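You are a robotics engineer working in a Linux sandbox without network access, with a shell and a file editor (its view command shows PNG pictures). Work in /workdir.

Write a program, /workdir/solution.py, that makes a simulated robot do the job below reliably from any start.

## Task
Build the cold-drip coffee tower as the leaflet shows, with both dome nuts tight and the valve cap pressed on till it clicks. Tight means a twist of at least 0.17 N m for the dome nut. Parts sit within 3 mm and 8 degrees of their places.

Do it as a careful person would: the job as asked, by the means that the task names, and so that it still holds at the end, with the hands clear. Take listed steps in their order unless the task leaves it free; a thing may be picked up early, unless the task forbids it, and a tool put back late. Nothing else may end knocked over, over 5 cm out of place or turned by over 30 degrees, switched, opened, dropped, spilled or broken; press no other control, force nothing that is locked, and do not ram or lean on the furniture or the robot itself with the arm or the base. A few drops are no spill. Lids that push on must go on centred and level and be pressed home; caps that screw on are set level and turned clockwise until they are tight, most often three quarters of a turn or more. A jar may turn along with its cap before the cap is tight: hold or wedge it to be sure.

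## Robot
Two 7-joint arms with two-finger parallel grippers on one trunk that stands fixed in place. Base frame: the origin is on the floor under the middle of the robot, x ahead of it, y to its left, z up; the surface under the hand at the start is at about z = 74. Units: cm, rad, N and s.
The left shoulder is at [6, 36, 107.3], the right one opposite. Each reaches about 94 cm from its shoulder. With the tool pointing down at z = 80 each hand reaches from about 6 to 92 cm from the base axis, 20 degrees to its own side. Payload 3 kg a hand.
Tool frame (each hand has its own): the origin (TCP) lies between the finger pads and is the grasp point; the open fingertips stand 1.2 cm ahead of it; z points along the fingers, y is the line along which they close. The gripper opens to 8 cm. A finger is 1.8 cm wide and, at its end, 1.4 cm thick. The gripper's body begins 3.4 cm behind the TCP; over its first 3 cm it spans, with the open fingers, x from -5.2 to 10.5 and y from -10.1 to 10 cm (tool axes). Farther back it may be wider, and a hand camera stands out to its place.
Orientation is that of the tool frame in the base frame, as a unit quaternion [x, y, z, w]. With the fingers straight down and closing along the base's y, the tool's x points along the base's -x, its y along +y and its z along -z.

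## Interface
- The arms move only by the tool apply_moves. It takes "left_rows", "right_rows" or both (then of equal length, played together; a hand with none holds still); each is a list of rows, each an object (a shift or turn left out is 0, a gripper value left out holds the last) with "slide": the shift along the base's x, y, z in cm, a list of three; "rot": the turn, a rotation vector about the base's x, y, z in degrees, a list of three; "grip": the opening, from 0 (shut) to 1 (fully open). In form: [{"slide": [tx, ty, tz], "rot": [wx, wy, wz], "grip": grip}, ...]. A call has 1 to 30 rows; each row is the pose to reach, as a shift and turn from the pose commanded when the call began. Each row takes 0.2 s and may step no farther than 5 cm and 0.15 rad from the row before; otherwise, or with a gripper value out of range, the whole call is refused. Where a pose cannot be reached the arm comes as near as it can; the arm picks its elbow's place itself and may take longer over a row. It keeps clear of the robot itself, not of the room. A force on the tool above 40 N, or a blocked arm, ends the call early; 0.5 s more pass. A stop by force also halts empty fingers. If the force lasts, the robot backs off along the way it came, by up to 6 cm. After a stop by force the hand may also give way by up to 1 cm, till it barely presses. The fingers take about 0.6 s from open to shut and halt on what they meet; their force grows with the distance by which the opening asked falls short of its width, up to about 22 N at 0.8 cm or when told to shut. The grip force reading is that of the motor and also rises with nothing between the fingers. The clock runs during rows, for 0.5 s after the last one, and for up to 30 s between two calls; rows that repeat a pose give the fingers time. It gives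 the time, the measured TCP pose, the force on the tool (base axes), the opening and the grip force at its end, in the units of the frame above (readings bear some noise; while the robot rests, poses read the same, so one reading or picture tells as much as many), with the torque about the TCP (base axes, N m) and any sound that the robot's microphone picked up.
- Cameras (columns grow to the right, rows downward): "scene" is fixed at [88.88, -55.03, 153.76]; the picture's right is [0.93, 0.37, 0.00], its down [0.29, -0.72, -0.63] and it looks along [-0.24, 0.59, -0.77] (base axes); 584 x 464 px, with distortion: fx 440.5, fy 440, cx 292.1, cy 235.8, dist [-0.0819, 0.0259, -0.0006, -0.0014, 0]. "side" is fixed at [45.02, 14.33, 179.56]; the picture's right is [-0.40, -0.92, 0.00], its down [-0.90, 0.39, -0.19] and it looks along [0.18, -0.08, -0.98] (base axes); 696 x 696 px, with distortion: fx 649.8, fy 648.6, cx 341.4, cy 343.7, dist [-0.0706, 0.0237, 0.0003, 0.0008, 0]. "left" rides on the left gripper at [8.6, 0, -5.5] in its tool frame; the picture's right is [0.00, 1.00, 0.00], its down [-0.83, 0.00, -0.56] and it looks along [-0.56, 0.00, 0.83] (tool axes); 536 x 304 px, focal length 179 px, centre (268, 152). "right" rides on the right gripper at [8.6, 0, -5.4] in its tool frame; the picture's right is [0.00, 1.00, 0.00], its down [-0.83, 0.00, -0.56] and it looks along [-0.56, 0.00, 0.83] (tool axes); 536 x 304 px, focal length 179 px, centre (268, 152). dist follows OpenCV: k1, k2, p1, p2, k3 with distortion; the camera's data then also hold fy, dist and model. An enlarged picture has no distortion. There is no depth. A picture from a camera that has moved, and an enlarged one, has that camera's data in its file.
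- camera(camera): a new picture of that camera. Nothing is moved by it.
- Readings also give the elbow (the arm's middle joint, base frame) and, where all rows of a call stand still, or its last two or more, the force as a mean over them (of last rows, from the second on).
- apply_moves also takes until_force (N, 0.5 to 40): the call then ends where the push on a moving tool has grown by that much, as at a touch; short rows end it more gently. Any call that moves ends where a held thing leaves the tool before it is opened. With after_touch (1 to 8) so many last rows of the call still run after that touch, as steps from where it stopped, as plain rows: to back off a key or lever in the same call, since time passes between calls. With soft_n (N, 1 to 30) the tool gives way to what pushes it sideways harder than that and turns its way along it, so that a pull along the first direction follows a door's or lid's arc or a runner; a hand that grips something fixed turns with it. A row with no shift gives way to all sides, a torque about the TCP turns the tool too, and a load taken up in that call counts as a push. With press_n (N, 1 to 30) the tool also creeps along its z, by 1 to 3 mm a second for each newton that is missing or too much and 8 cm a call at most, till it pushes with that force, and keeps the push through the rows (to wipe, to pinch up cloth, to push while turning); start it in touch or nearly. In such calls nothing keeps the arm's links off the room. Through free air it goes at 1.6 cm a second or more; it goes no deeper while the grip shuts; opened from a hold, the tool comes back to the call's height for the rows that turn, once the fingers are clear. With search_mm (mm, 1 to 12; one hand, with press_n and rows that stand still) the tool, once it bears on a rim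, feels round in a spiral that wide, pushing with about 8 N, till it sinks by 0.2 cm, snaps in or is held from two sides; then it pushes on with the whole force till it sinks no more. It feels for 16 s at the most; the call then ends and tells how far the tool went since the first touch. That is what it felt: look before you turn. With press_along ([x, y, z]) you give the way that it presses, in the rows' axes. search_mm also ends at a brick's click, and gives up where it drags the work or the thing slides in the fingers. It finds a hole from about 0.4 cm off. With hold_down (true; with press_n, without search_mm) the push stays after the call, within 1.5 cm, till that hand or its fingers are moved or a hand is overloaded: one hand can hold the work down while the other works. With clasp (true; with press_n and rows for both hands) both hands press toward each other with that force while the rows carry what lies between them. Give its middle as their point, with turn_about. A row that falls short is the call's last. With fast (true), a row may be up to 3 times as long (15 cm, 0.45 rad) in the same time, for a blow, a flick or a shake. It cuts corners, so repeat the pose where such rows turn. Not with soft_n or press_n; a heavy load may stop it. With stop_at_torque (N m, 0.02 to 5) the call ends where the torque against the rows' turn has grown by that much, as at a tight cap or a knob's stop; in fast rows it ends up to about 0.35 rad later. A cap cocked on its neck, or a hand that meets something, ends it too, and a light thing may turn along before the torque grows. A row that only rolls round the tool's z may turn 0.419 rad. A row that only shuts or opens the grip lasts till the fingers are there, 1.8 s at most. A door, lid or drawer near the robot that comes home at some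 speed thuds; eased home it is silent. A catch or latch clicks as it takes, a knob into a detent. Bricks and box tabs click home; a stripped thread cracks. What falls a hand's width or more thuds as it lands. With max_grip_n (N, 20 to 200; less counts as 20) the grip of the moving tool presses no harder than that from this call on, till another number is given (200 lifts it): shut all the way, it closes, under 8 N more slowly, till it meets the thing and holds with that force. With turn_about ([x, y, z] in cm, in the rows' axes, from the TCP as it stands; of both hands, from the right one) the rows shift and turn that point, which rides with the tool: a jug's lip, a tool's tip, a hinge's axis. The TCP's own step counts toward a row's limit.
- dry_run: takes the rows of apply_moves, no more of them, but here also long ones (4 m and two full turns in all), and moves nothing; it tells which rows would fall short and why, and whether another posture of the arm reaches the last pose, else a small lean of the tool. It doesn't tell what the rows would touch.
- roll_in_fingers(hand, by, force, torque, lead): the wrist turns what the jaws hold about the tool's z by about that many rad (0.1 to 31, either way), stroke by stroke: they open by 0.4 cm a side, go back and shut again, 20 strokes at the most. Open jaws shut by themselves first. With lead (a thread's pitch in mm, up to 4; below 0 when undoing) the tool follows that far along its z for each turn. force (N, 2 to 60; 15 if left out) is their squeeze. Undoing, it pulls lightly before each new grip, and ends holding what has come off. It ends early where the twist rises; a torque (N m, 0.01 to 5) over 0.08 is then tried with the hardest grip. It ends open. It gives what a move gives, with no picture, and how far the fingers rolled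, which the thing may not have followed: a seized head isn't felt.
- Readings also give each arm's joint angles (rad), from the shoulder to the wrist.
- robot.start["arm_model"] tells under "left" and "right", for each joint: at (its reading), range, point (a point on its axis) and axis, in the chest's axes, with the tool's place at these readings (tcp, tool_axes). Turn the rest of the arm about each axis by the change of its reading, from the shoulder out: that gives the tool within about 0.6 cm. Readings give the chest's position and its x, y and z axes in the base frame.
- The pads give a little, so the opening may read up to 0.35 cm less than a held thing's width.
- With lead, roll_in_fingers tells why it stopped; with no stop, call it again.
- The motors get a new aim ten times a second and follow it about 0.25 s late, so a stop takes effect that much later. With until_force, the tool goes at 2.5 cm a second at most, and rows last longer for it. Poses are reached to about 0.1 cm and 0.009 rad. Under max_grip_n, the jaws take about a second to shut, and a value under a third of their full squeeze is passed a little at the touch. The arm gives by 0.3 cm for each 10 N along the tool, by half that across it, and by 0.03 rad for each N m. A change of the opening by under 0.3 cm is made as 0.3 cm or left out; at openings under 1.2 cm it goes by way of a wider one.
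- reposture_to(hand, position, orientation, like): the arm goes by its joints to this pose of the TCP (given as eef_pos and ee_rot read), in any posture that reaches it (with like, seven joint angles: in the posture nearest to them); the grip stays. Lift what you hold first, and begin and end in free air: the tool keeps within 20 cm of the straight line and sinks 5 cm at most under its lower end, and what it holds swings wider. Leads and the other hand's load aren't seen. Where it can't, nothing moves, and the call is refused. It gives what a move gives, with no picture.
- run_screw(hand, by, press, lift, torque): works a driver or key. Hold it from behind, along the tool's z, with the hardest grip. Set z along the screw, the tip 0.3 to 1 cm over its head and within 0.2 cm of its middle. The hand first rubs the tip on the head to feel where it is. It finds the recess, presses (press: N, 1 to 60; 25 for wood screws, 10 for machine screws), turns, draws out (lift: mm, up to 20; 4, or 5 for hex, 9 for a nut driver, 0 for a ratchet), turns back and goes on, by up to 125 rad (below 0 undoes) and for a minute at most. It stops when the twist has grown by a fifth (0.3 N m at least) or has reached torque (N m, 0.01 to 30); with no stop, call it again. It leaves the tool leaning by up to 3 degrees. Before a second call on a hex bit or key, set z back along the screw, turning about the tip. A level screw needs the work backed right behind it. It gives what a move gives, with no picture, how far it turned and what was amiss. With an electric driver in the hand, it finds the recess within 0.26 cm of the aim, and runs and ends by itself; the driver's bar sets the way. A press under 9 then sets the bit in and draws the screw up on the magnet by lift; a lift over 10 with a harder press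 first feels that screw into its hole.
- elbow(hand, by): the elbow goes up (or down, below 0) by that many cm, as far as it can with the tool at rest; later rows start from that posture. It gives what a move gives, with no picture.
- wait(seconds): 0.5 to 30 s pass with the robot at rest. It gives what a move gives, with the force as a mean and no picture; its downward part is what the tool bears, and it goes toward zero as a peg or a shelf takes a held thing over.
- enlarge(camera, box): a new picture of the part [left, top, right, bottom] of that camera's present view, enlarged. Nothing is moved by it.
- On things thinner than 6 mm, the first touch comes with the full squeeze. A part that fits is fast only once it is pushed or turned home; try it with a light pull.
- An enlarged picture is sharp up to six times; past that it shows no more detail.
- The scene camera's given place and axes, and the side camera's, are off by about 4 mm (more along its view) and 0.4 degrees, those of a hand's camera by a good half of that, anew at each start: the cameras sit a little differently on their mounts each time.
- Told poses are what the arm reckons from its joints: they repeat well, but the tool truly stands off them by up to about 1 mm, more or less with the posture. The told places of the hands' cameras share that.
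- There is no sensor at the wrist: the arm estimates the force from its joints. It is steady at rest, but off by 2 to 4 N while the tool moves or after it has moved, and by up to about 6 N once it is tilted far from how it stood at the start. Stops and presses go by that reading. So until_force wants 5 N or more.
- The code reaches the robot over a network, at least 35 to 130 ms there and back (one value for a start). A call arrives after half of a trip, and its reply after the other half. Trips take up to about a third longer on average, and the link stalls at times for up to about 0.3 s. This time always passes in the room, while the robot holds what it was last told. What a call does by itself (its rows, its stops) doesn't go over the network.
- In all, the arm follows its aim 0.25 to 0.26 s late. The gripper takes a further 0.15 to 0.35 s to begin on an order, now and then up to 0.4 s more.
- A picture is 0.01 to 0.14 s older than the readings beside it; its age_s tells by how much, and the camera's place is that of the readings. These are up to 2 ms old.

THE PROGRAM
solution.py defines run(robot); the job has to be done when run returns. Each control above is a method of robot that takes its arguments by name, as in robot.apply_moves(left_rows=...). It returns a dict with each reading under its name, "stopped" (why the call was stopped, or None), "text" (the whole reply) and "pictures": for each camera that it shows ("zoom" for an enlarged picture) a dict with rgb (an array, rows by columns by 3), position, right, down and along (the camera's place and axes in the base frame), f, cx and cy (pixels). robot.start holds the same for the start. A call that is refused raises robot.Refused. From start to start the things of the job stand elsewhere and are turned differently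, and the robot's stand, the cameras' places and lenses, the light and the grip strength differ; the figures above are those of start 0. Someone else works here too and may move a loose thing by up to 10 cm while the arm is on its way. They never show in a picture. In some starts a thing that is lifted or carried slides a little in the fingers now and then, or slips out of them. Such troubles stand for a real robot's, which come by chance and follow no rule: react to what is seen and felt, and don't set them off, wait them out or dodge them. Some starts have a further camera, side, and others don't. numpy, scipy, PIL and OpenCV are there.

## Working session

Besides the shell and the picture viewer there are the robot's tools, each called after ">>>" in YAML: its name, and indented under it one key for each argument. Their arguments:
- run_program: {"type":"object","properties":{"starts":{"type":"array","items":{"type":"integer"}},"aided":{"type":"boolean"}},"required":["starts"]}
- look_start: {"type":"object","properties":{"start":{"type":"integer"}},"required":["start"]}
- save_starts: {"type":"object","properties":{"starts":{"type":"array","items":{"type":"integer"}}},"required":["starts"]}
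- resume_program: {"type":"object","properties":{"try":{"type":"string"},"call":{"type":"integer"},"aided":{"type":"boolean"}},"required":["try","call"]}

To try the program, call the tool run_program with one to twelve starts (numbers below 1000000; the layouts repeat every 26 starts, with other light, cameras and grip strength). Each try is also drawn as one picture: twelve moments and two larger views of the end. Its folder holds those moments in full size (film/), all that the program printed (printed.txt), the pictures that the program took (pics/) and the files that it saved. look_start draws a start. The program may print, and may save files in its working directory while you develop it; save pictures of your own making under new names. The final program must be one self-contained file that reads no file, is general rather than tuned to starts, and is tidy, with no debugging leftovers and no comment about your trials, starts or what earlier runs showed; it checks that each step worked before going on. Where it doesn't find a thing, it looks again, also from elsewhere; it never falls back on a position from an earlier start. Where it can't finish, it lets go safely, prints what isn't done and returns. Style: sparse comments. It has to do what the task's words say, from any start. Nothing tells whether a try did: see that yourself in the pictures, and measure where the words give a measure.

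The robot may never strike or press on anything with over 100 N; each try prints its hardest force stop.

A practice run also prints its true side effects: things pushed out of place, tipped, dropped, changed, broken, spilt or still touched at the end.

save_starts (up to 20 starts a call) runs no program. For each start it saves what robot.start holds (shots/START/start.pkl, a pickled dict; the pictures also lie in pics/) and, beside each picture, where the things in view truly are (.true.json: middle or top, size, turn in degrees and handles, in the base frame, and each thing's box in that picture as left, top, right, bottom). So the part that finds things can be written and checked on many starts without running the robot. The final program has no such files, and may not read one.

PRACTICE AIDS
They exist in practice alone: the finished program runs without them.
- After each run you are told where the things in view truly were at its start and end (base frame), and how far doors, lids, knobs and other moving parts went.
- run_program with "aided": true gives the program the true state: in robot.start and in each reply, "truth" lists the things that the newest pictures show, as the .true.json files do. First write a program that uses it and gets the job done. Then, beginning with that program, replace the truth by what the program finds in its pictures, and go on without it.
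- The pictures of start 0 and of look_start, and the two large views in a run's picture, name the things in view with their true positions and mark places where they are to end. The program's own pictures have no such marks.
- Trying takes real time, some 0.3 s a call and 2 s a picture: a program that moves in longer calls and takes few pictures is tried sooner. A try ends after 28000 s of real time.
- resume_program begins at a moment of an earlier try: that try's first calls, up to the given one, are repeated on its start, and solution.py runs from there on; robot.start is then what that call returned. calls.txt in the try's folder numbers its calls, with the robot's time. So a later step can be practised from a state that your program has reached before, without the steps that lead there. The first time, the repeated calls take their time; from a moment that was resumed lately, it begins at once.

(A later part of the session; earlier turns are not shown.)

```bash
cd /workdir; cat dev/p1_geom.py dev/p2_parts.py dev/p3_view.py
```

```text
"""Builds the cold-drip coffee tower with two arms. Units: cm, degrees, N."""
from collections import Counter
from contextlib import suppress
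from copy import copy
from dataclasses import dataclass, replace
from functools import cache
from itertools import accumulate, product

import cv2
import numpy as np
from scipy.spatial.distance import cdist
from scipy.spatial.transform import Rotation

TABLE = 74.0
HANDS = ('left', 'right')
X, Y, Z = np.eye(3)
DOWN = np.diag([-1.0, 1.0, -1.0])
CAMERA_AT, CAMERA_AXIS = np.array([8.6, 0, -5.5]), np.array([-0.562, 0, 0.827])


class Trouble(Exception):
    """A step did not work out."""


# ---------------------------------------------------------------- geometry

def unit(v):
    return v / (np.linalg.norm(v, axis=-1, keepdims=True) + 1e-12)


def spin(axis, degrees):
    return Rotation.from_rotvec(np.multiply.outer(np.radians(degrees), axis)).as_matrix()


def pose(p=(0, 0, 0), R=np.eye(3)):
    T = np.zeros(np.broadcast_shapes(np.shape(p)[:-1], np.shape(R)[:-2]) + (4, 4))
    T[..., :3, :3], T[..., :3, 3], T[..., 3, 3] = R, p, 1
    return T


def inverse(T):
    R = np.swapaxes(T[..., :3, :3], -1, -2)
    return pose(-(R @ T[..., :3, 3:])[..., 0], R)


def carry(T, points):
    return np.asarray(points, float) @ np.swapaxes(T[..., :3, :3], -1, -2) + (
        T[..., None, :3, 3] if np.ndim(points) > 1 else T[..., :3, 3])


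def shifted(T, by):
    return pose(T[..., :3, 3] + by, T[..., :3, :3])


def lifted(T, z):
    return shifted(T, max(z - T[2, 3], 0) * Z)


def turned(T, R, about):
    return pose(R @ (T[:3, 3] - about) + about, R @ T[:3, :3])


def rotvec(R):
    return Rotation.from_matrix(R.reshape(-1, 3, 3)).as_rotvec().reshape(R.shape[:-1])


def difference(A, B):
    """Shift and rotation vector that lead from pose A to pose B."""
    return B[..., :3, 3] - A[..., :3, 3], rotvec(B[..., :3, :3] @ np.swapaxes(A[..., :3, :3], -1, -2))


def between(A, B, share):
    d, w = difference(A, B)
    return pose(A[:3, 3] + np.outer(share, d), Rotation.from_rotvec(np.outer(share, w)).as_matrix() @ A[:3, :3])


def angle(a, b):
    return np.degrees(np.arccos(np.clip(np.sum(unit(a) * unit(b), -1), -1, 1)))


def yaw_of(T):
    return np.degrees(np.arctan2(T[1, 0], T[0, 0]))


@dataclass(frozen=True)
class Solid:
    """Upright prism with half sides a, b and corner radius r. Its edges say what a picture
    shows of it: t(op), b(ottom), s(ides), or only its o(utline)."""
    a: float
    b: float
    r: float
    z0: float
    z1: float
    tone: str
    edges: str = 'tbs'
    x: float = 0.0
    y: float = 0.0
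    holes: tuple = ()

    @property
    def clear(self):
        return self.tone == 'glass' or self.tone in RINGS

    def rim(self, step):
        """Points round the prism, with their outward normals."""
        a, b, points, normals = self.a - self.r, self.b - self.r, [], []
        corners = np.array([[a, b], [-a, b], [-a, -b], [a, -b], [a, b]])
        for k in range(4):
            n = int(np.ceil(self.r * np.pi / 2 / min(step, 0.3 * self.r + 1e-6)))
            m = int(np.ceil(np.abs(corners[k + 1] - corners[k]).sum() / step))
            share = np.r_[np.zeros(n), (np.arange(m) + 0.5) / max(m, 1)]
            phi = np.pi / 2 * (k + np.r_[(np.arange(n) + 0.5) / max(n, 1), np.ones(m)])
            normals.append(np.c_[np.cos(phi), np.sin(phi)])
            points.append(corners[k] + np.outer(share, corners[k + 1] - corners[k]) + self.r * normals[-1])
        return np.vstack(points) + (self.x, self.y), np.vstack(normals)

    def distance(self, points):
        d = np.abs(points[..., :2] - (self.x, self.y)) - (self.a - self.r, self.b - self.r)
        side = np.hypot(*np.moveaxis(np.maximum(d, 0), -1, 0)) + np.minimum(d.max(-1), 0) - self.r
        end = np.maximum(self.z0 - points[..., 2], points[..., 2] - self.z1)
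        return np.hypot(np.maximum(side, 0), np.maximum(end, 0)) + np.minimum(np.maximum(side, end), 0)

    def span(self, eye, rays, grow):
        """Where the rays from the eye enter and leave the prism."""
        sides = 20 if self.r else 4
        phi = np.arange(sides) * 2 * np.pi / sides
        normals = np.vstack([np.c_[np.cos(phi), np.sin(phi), 0 * phi], Z, -Z])
        reach = np.abs(normals[:-2, :2]) @ (self.a - self.r, self.b - self.r) + 0.988 * self.r
        room = np.r_[reach, self.z1, -self.z0] + grow - normals @ (eye - (self.x, self.y, 0))
        rate = rays @ normals.T
        t = room / np.where(np.abs(rate) < 1e-9, 1e-9, rate)
        return np.where(rate <= -1e-9, t, 0).max(1), np.where(rate > -1e-9, t, np.inf).min(1)

    def blocks(self, eye, rays, grow, end=1.0):
        enter, leave = self.span(eye, rays, grow)
        leave = np.minimum(leave, end)
        hit = enter < leave
        for hole in self.holes:
            first, last = hole.span(eye, rays, 0.05)
            hit &= (first > enter) | (last < leave)
        return hit


def block(a, b, z0, z1, tone, edges='tbs', r=0.0, **more):
    return Solid(a, b, r, z0, z1, tone, edges, **more)


def disc(r, z0, z1, tone, edges='tbs', **more):
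    return Solid(r, r, r, z0, z1, tone, edges, **more)


# ---------------------------------------------------------------- the kit

POST_X = 6.8
NOZZLE = (disc(0.35, 0, 0.8, 'brass', 'o'), disc(1.35, 1.15, 2.6, 'brass', 'bs'))
SHAPES = {
    'base': (block(9.5, 5, 0.08, 2.8, 'white', holes=(disc(3.05, 2.3, 2.8, '', 't'),)),
             block(0.5, 0.5, 2.8, 4.2, 'brass', x=POST_X), block(0.5, 0.5, 2.8, 4.2, 'brass', x=-POST_X)),
    'flask': (disc(2.9, 0.1, 5.6, 'glass', 'bs'), disc(2.92, 4.4, 4.9, 'green', 'tb'),
              disc(2.35, 5.6, 7.8, 'glass', 't')),
    'funnel': (disc(1.95, 0, 0.2, 'white', '', holes=(disc(0.45, 0, 0.2, '', 't'),)),
               disc(2.6, 0.85, 1.62, 'white', 'o', holes=(disc(2.3, 0.85, 1.62, '', ''),))),
    'lower post': (block(1, 1, 0.08, 11.0, 'dark'), block(0.5, 0.5, 11.0, 13.7, 'dark', 'ts')),
    'shelf': (block(8.5, 2.8, 0, 1.2, 'dark', r=0.9, holes=(
        disc(1.46, 0, 1.2, ''), block(0.62, 0.62, 0, 1.2, '', x=POST_X), block(0.62, 0.62, 0, 1.2, '', x=-POST_X))),),
    'glass': NOZZLE + (disc(2.6, 2.6, 8.4, 'glass'), disc(2.62, 6.95, 7.4, 'red', 'tb')),
    'filter': (disc(2.2, 0, 0.6, 'grain', 'o'), disc(0.3, 0.6, 3.1, 'white', ''), disc(0.68, 3.1, 4.42, 'black', 'o')),
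    'sieve': (disc(2.2, 0, 0.6, 'white', ''), disc(2.75, 0.6, 1.46, 'white', holes=(disc(2.45, 0.8, 1.46, '', 't'),))),
    'upper post': (block(1, 1, 0.08, 10.0, 'dark'), block(0.5, 0.5, 10.0, 11.0, 'dark', 'ts'),
                   disc(0.25, 11.0, 12.2, 'brass', 'ts')),
    'nut': (disc(1.22, 0.04, 1.33, 'brass', 'o'), disc(0.9, 1.33, 1.55, 'brass', 'o'), disc(0.4, 1.55, 1.8, 'brass', '')),
    'tank': NOZZLE + (disc(2.9, 2.6, 9.6, 'glass'), disc(2.92, 8.0, 8.5, 'blue', 'tb')),
    'needle': (disc(0.36, 0.6, 5.8, 'brass', 's'), disc(0.57, 5.9, 10.5, 'brass', 'o'),
               disc(0.45, 10.5, 10.8, 'brass', 't'), disc(0.15, 0, 0.6, 'brass', 'b')),
    'lid': (disc(2.52, 0, 0.7, 'dark', 'o', holes=(disc(0.68, 0, 0.7, '', ''),)),
            disc(2.9, 0.7, 1.6, 'dark', holes=(disc(0.68, 0.7, 1.6, '', 't'),))),
    'cap': (disc(1.2, 0, 1.8, 'black'),),
    'holder': (block(8.5, 3.5, 0, 3.5, 'oak', holes=(disc(1.45, 0, 3.5, '', 't', x=4.6),
                                                     disc(1.45, 0, 3.5, '', 't', x=-4.6))),),
    'rest': (block(0.5, 7.85, 0, 1.4, 'oak', x=4.1), block(0.5, 7.85, 0, 1.4, 'oak', x=-4.1),
             block(3.6, 0.8, 0, 0.6, 'oak')),
    'rack': (block(11.3, 3.2, 0, 1.0, 'oak'), block(2.1, 3.2, 1.0, 3.5, 'oak', x=9.2),
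             *(block(0.5, 0.5, 1.0, 2.4, '', '', x=x) for x in (-9.2, -4.6, 0.0, 4.6))),
    'leaflet': (block(14.85, 21, 0, 0.1, 'white', 't'), block(9, 19, -12, -0.2, '', '')),
}
RACKED = (('lower post', -9.2, 1.0), ('lower post', -4.6, 1.0), ('upper post', 0.0, 1.0),
          ('upper post', 4.6, 1.0), ('needle', 9.3, 0.4))
SHAPES['full rack'] = SHAPES['rack'][:2] + tuple(replace(s, x=x, z0=max(s.z0 + z, 1.0), z1=s.z1 + z + 0.1)
                                                 for kind, x, z in RACKED for s in SHAPES[kind])
ROUND = ('flask', 'funnel', 'glass', 'filter', 'sieve', 'nut', 'tank', 'needle', 'lid', 'cap')
VESSELS = ('glass', 'tank')
RINGS = ('green', 'blue', 'red')


@dataclass(frozen=True)
class Grip:
    """How a part is held, how far it goes into its seat, and how far above that it is let go."""
    width: float
    heights: tuple
    depth: float
    gap: float = 1.6
    offsets: tuple = (0,)
    drop: float = 0.0
    stand: float = 0.0


GRIPS = {
    'flask': Grip(5.8, (5.0, 5.6, 3.5), 1.2), 'funnel': Grip(5.2, (1.6, 1.9), 0.8),
    'lower post': Grip(2.0, (10.6, 8.0), 1.5, 1.0), 'shelf': Grip(5.6, (1.45, 1.7, 2.0), 2.7, 0.9, (0, 3, -3, 6, -6)),
    'glass': Grip(5.2, (6.8, 7.6, 3.8), 2.6), 'filter': Grip(1.36, (4.7, 5.0), 3.4, 0.9, drop=2.1),
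    'sieve': Grip(5.5, (1.55, 1.85), 0.6), 'upper post': Grip(2.0, (9.5, 7.0), 1.5, 1.0),
    'nut': Grip(2.5, (1.62, 1.78), 1.0, 1.2, stand=0.65), 'tank': Grip(5.8, (8.0, 8.8, 3.8), 2.6),
    'needle': Grip(1.2, (10.2, 8.5), 8.4, 1.2), 'lid': Grip(5.8, (1.95, 2.15), 3.1),
    'cap': Grip(2.4, (1.45, 1.75), 1.0, stand=0.6),
}
# The leaflet's steps: each part with its place over the base, along it and above the table.
STEPS = (('flask', 0, 2.3), ('funnel', 0, 9.3), ('lower post', 1, 2.8), ('lower post', -1, 2.8),
         ('shelf', 0, 13.8), ('glass', 0, 12.4), ('filter', 0, 15.45), ('sieve', 0, 20.2),
         ('upper post', 1, 15.0), ('upper post', -1, 15.0), ('shelf', 0, 25.0), ('nut', 1, 26.2),
         ('nut', -1, 26.2), ('tank', 0, 23.6), ('needle', 0, 24.8), ('lid', 0, 32.5), ('cap', 0, 34.6))
# What each step's part is set on, counted from the base as 0.
PARENTS = ((0,), (1,), (0,), (0,), (3, 4), (5,), (6,), (6,), (5,), (5,), (9, 10), (9,), (10,), (11,), (14,),
           (15, 14), (15,))


def together(one, another, within=1.5):
    return np.linalg.norm(one.centre - another.centre) < within


class Body:
    """A thing with its pose, and the pose from which it was last picked up. Its worth is the merit
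    that it had when it was found: 0 where it is known by touch, and infinite where it is in doubt."""

    def __init__(self, kind, T=None, solids=None):
        self.kind, self.T, self.origin, self.worth = kind, T, T, 0.95
        self.solids = solids or SHAPES[kind]
        self.height = max(s.z1 for s in self.solids)
        self.width = max(np.hypot(abs(s.x) + s.a - s.r, abs(s.y) + s.b - s.r) + s.r for s in self.solids)
        self.radius = np.hypot(self.width, self.height / 2)
        self.ringed = any(s.tone in RINGS for s in self.solids)

    def at(self, T):
        return Body(self.kind, T, self.solids)

    @property
    def centre(self):
        return self.T[:3, 3] + self.T[:3, 2] * self.height / 2

    @property
    def fair_share(self):
        """The least share of its edges that pictures bear out where the body truly is."""
        return 0.3 if any(s.tone in ('glass', 'grain') for s in self.solids) else 0.42

    def distance(self, points):
        local = (points - self.T[:3, 3]) @ self.T[:3, :3]
        return np.min([solid.distance(local) for solid in self.solids], 0)

    def skin(self):
        return np.vstack([carry(self.T, np.insert(s.rim(1.5)[0][::2 if s.r == s.a else 1], 2, z, 1))
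                          for s in self.solids for z in np.linspace(s.z0, s.z1, 2 + int((s.z1 - s.z0) / 2.5))])

    def hull(self, solid, step=2.0, grow=0.0):
        xy, normal = solid.rim(step)
        if not solid.r:
            xy, normal = np.array(list(product((1, -1), (1, -1)))), 0
            xy = xy * (solid.a + grow, solid.b + grow) + (solid.x, solid.y)
        return carry(self.T, [[*p, z] for p in xy + grow * normal for z in (solid.z0, solid.z1)])

    def hides(self, eye, points, grow=-0.04, end=1.0, glass=False):
        hit, middle = np.zeros(len(points), bool), self.centre - eye
        near = np.square(unit(points - eye) @ middle) > middle @ middle - (self.radius + 0.5) ** 2
        if near.any():
            back = inverse(self.T)
            for solid in self.solids:
                if glass or not solid.clear:
                    hit[near] |= solid.blocks(carry(back, eye), (points[near] - eye) @ self.T[:3, :3], grow, end)
        return hit

    def edges(self, eye, step):
        """The edges seen from the eye: points, outward directions, tones, and which lie on the outline."""
        local, found = carry(inverse(self.T), eye), []

        def add(s, points, along, middle):
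            out = unit(np.cross(along, points - local))
            out *= np.sign(np.sum(out * (points - middle), 1, keepdims=True) + 1e-9)
            found.append((points, out, np.full(len(points), s.tone, 'U5'), np.full(len(points), s.edges == 'o')))

        for s in self.solids + tuple(hole for s in self.solids for hole in s.holes):
            middle, (xy, normal) = np.array([s.x, s.y, (s.z0 + s.z1) / 2]), s.rim(step)
            for letter, z in (('t', s.z1), ('b', s.z0)):
                if letter in s.edges or s.edges == 'o':
                    add(s, np.c_[xy, np.full(len(xy), z)], np.c_[-normal[:, 1], normal[:, 0], 0 * xy[:, 0]], middle)
            if ('s' in s.edges or s.edges == 'o') and s.r in (0, s.a):
                feet = np.array(list(product((s.a, -s.a), (s.b, -s.b))))
                if s.r:
                    to = local[:2] - middle[:2]
                    phi = np.arctan2(to[1], to[0]) + np.array([1, -1]) * np.arccos(s.r / max(s.r, np.hypot(*to)))
                    feet = s.r * np.c_[np.cos(phi), np.sin(phi)]
                seen = (s.z1 - s.z0) * max(np.sin(np.radians(angle(local - middle, Z))), 0.2)
                zs = np.linspace(s.z0, s.z1, 2 * int(np.ceil(seen / step)) + 1)[1::2]
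                add(s, np.array([[x + s.x, y + s.y, z] for x, y in feet for z in zs]), Z, middle)
        points, out, tone, smooth = (np.concatenate(part) for part in zip(*found))
        points, out = carry(self.T, points), out @ self.T[:3, :3].T
        outline = ~self.hides(eye, points + 0.05 * out, 0, np.inf, glass=True)
        keep = (outline | ~smooth) & ~self.hides(eye, points)
        return points[keep], out[keep], tone[keep], outline[keep]


# ---------------------------------------------------------------- pictures

def sample(image, uv):
    flat = np.ascontiguousarray(uv, np.float32).reshape(-1, 2)
    rows = np.vstack([flat, np.zeros((1024 - len(flat) % 1024, 2), np.float32)]).reshape(-1, 1024, 2)
    values = cv2.remap(image, rows, None, cv2.INTER_LINEAR)
    return values.reshape((-1,) + image.shape[2:])[:len(flat)].reshape(uv.shape[:-1] + image.shape[2:])


def blur(image, sigma):
    return cv2.GaussianBlur(image, (0, 0), sigma)


def mosaic(wide, tiles):
    """Joins enlarged pictures, each brought to the exposure of the wide one."""
    (h, w), k = tiles[0]['rgb'].shape[:2], wide['f'] / tiles[0]['f']
    cx, cy = (max(tile[c] for tile in tiles) for c in ('cx', 'cy'))
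    corners = [(round(cx - tile['cx']), round(cy - tile['cy'])) for tile in tiles]
    rgb = np.zeros((max(v for _, v in corners) + h, max(u for u, _ in corners) + w, 3), np.float32)
    for tile, (u, v) in zip(tiles, corners):
        to_wide = np.array([[k, 0, wide['cx'] - k * tile['cx']], [0, k, wide['cy'] - k * tile['cy']]])
        same = cv2.warpAffine(wide['rgb'], to_wide, (w, h), flags=cv2.WARP_INVERSE_MAP | cv2.INTER_LINEAR)
        rgb[v:v + h, u:u + w] = tile['rgb'] * np.median((same + 1.0) / (tile['rgb'] + 1.0), (0, 1))
    return dict(tiles[0], rgb=rgb, cx=cx, cy=cy)


# Mean and spread of each material's colour, against that of the wooden table.
TONES = {
    'table': ((-0.08, 0.01, 0.0), (0.22, 0.07, 0.09)),
    'white': ((0.1, -0.3, 0.55), (0.45, 0.15, 0.18)),
    'grain': ((-0.15, -0.19, 0.38), (0.25, 0.09, 0.12)),
    'glass': ((-0.22, -0.2, 0.38), (0.2, 0.12, 0.2)),
    'black': ((-0.9, -0.28, 0.58), (0.35, 0.15, 0.25)),
    'dark': ((-0.95, 0.2, 0.15), (0.4, 0.18, 0.3)),
    'oak': ((-0.45, 0.2, 0.0), (0.3, 0.1, 0.13)),
    'brass': ((-0.4, 0.26, -0.85), (0.4, 0.2, 0.35)),
    'green': ((-0.65, -0.42, 0.2), (0.3, 0.14, 0.17)),
    'blue': ((-0.6, -0.62, 1.1), (0.3, 0.22, 0.3)),
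    'red': ((-0.75, 0.45, 0.1), (0.35, 0.25, 0.35)),
}
WOOD = np.array([0.56, -0.83], np.float32)
LEVELS = np.float32(4096)


def likeness(image, mean, spread):
    return np.exp(np.square(image - np.float32(mean)) @ (-0.5 / np.square(np.float32(spread))))


class View:
    """A picture as log brightness and two log colour ratios, with its camera."""

    def __init__(self, picture, mount=np.eye(4), screens=()):
        red, green, blue = np.moveaxis(np.log(picture['rgb'].astype(np.float32) + 16), 2, 0)
        self.image = np.int16(LEVELS * np.dstack([green, 2 * (red - green), 2 * (blue - green)]))
        self.told = pose(picture['position'], np.array([picture[k] for k in ('right', 'down', 'along')]).T)
        self.T = self.told @ mount
        self.f, self.centre = picture['f'], np.array([picture['cx'], picture['cy']]) - 0.5
        self.size = np.array(self.image.shape[1::-1])
        self.screens, self.slack, self.cache = screens, np.zeros((0, 6)), {}

    @property
    def eye(self):
        return self.T[:3, 3]

    def project(self, points):
        local = (points - self.eye) @ self.T[:3, :3]
        return self.centre + self.f * local[..., :2] / np.maximum(local[..., 2:], 1e-3)

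    def shows(self, uv, margin=3):
        return np.all((uv > margin) & (uv < self.size - 1 - margin), -1)

    def scale(self, point):
        return self.f / max((point - self.eye) @ self.T[:3, 2], 1e-3)

    def on_plane(self, uv, z):
        rays = np.insert((uv - self.centre) / self.f, 2, 1, -1) @ self.T[:3, :3].T
        return self.eye + rays * (z - self.eye[2]) / np.minimum(rays[..., 2:], -1e-3)

    def smooth(self, sigma):
        if sigma not in self.cache:
            self.cache[sigma] = blur(self.image, sigma)
        return self.cache[sigma]

    def tone(self, name):
        """How much each pixel looks like that material rather than like the table, from 0 to 255."""
        if name not in self.cache:
            small = cv2.resize(self.image, None, fx=1 / 8, fy=1 / 8, interpolation=cv2.INTER_AREA) / LEVELS
            weight = likeness(small[..., 1:], WOOD, (0.12, 0.12))[..., None] + 1e-6
            table = overall = np.sum(small * weight, (0, 1)) / weight.sum()
            for _ in range(4):
                weight = likeness(small - table, (0.1, 0, 0), (0.3, 0.09, 0.12))[..., None]
                table = (blur(small * weight, self.f / 70) + 0.03 * overall) / (
                    blur(weight, self.f / 70)[..., None] + 0.03)
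            even = blur(self.image, 1.4) / LEVELS - cv2.resize(table, tuple(self.size))
            rival = likeness(even, *TONES['table']) + 0.06
            for tone, colour in TONES.items():
                like = likeness(even, *colour)
                self.cache[tone] = np.uint8(255 * like / (like + rival))
        return self.cache[name]

    def cover(self, bodies):
        """For each pixel, the height of the topmost of these bodies there."""
        heights = np.zeros(self.size[::-1], np.float32)
        hulls = [(body.hull(replace(s, z0=z, z1=min(z + 3.5, s.z1)), grow=0.1), body)
                 for body in [*bodies, *self.screens] for s in body.solids for z in np.arange(s.z0, s.z1, 3.5)]
        for points, body in sorted(hulls, key=lambda pair: pair[0][:, 2].max()):
            if ((points - self.eye) @ self.T[:3, 2]).min() > 1:
                outline = cv2.convexHull(np.round(self.project(points)).astype(np.int32))
                cv2.fillConvexPoly(heights, outline, 0.0 if body.kind == 'leaflet' else points[:, 2].max())
        return heights

    def edges(self, body, others, step):
        """The body's edges that this picture shows, with their pixels and normals in the picture."""
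        points, out, tone, outline = body.edges(self.eye, step)
        uv = self.project(points)
        keep = self.shows(uv)
        for other, grow in [(o, -0.04) for o in others] + [(o, 0.15) for o in self.screens]:
            keep &= ~other.hides(self.eye, points, grow)
        along = np.cross(out, unit(points - self.eye))
        tangent = unit(self.project(points + 0.01 * along) - uv)
        normal = tangent[:, ::-1] * (1, -1)
        normal *= np.sign(np.sum(normal * (self.project(points + 0.01 * out) - uv), 1, keepdims=True))
        return points[keep], uv[keep], normal[keep], tone[keep], outline[keep]

    def slopes(self, uv, normal, reach, sigma):
        """Strength of the colour change along each normal, pixel by pixel."""
        steps = np.arange(-reach - 1, reach + 2)
        line = uv[:, None] + steps[:, None] * normal[:, None]
        side = 1.5 * normal[:, None, ::-1] * (1, -1)
        values = sum(sample(self.smooth(sigma), np.clip(line + k * side, 0, self.size - 1)) / (3 * LEVELS)
                     for k in (-1, 0, 1))
        return np.linalg.norm(values[:, 2:] - values[:, :-2], axis=2) * sigma


def nearest_edges(slopes, guess, width):
    """Per line: where the most telling edge near the guess lies, and how far to trust it."""
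    reach = slopes.shape[1] // 2
    steps = np.arange(1 - reach, reach)
    left, middle, right = slopes[:, :-2], slopes[:, 1:-1], slopes[:, 2:]
    strength = middle ** 2 / (middle ** 2 + 0.09 ** 2) * ((middle >= left) & (middle > right))
    where = steps + 0.5 * (left - right) / np.minimum(left - 2 * middle + right, -1e-6)
    trust = strength * np.exp(-0.5 * ((where - guess[:, None]) / width[:, None]) ** 2)
    best = np.arange(len(slopes)), np.argmax(trust * (1 + middle), 1)
    return where[best], trust[best]


def pixel_rates(view, points, normal, motions):
    """How far edge points move along their normals for each motion (turn, shift about the origin)."""
    moved = points[None] + 1e-3 * (np.cross(motions[:, None, :3], points[None]) + motions[:, None, 3:])
    return 1e3 * np.sum((view.project(moved) - view.project(points)) * normal, 2).T


def motions_at(point, turns=(), shifts=()):
    """Small motions, each one standard deviation long: turns in degrees about the point, and shifts."""
    return np.array([np.r_[np.radians(w), np.cross(point, np.radians(w))] for w in turns]
                    + [np.r_[0, 0, 0, d] for d in shifts])


def moved_by(T, motion):
    steps = 8
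    step = pose(motion[3:] / steps + np.cross(motion[:3], motion[3:]) / (2 * steps ** 2),
                Rotation.from_rotvec(motion[:3] / steps).as_matrix())
    return np.linalg.matrix_power(step, steps) @ T


def solve_edges(rates, slopes, scale, start, reach):
    """Robust fit of the motions to the edges; the motions count in standard deviations."""
    step = np.zeros(rates.shape[1])
    for width in np.geomspace(reach, 0.035, 7):
        width = np.maximum(width * scale, 0.8)
        where, trust = nearest_edges(slopes, rates @ step, width)
        weight = trust / np.maximum(0.12 * scale, 1.5 * width) ** 2
        normal = rates.T @ (rates * weight[:, None]) + np.eye(len(step))
        step = np.linalg.solve(normal, rates.T @ (weight * where) - start)
    return step, trust


def fit(body, views, others, motions, reach=0.25):
    """Moves the body till its edges lie on those in the pictures. Gives the share of them that does."""
    views = [copy(view) for view in views]
    slack = np.vstack([np.zeros((0, 6))] + [view.slack for view in views])
    total, share = np.zeros(len(motions) + len(slack)), 0.0
    for reach in (reach, min(reach, 0.12)):
        rows = []
        for view in views:
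            scale = view.scale(body.centre)
            points, uv, normal, _, _ = view.edges(body, others, 0.2)
            if len(points):
                rates = pixel_rates(view, points, normal, np.vstack([motions, slack * view.slack.any()]))
                rows.append((rates, view.slopes(uv, normal, 30, 1.4 if scale > 25 else 0.9), np.full(len(uv), scale)))
        if not rows:
            return 0.0
        step, trust = solve_edges(*(np.concatenate(part) for part in zip(*rows)), total, reach)
        total, share = total + step, trust.mean()
        body.T = moved_by(body.T, step[:len(motions)] @ motions)
        for view in views:
            view.T = moved_by(view.T, -step[len(motions):] @ slack * view.slack.any())
    return share


def best_fit(body, guesses, views, others, motions, reach):
    """Fits the body from where it is thought to be and from other poses, which have to do better."""
    tries = [body.at(T) for T in [body.T] + guesses]
    shares = np.array([fit(seen, views, others, motions, reach) for seen in tries])
    best = np.argmax(shares - 0.06 * (np.arange(len(tries)) > 0))
    body.T = tries[best].T
    return shares[best]


def calibrate(base, views, others):
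    """Finds how a camera sits on its mount from views of the base."""
    mount, total = np.eye(4), np.zeros(9)
    own = motions_at(np.zeros(3), 0.1 * np.eye(3), 0.08 * np.eye(3))
    motions = motions_at(base.centre, [Z], [0.6 * X, 0.6 * Y])
    for reach in (0.5, 0.25, 0.1):
        rows = []
        for view in views:
            view.T, scale = view.told @ mount, view.scale(base.centre)
            points, uv, normal, _, _ = view.edges(base, others, 0.3)
            turns, shifts = own[:, :3] @ view.T[:3, :3].T, own[:, 3:] @ view.T[:3, :3].T
            both = np.vstack([motions, -np.c_[turns, shifts + np.cross(view.eye, turns)]])
            rows.append((pixel_rates(view, points, normal, both), view.slopes(uv, normal, 30, 0.9),
                         np.full(len(points), scale)))
        step, trust = solve_edges(*(np.concatenate(part) for part in zip(*rows)), total, reach)
        total += step
        base.T, mount = moved_by(base.T, step[:3] @ motions), mount @ moved_by(np.eye(4), step[3:] @ own)
    return mount, trust.mean()
```

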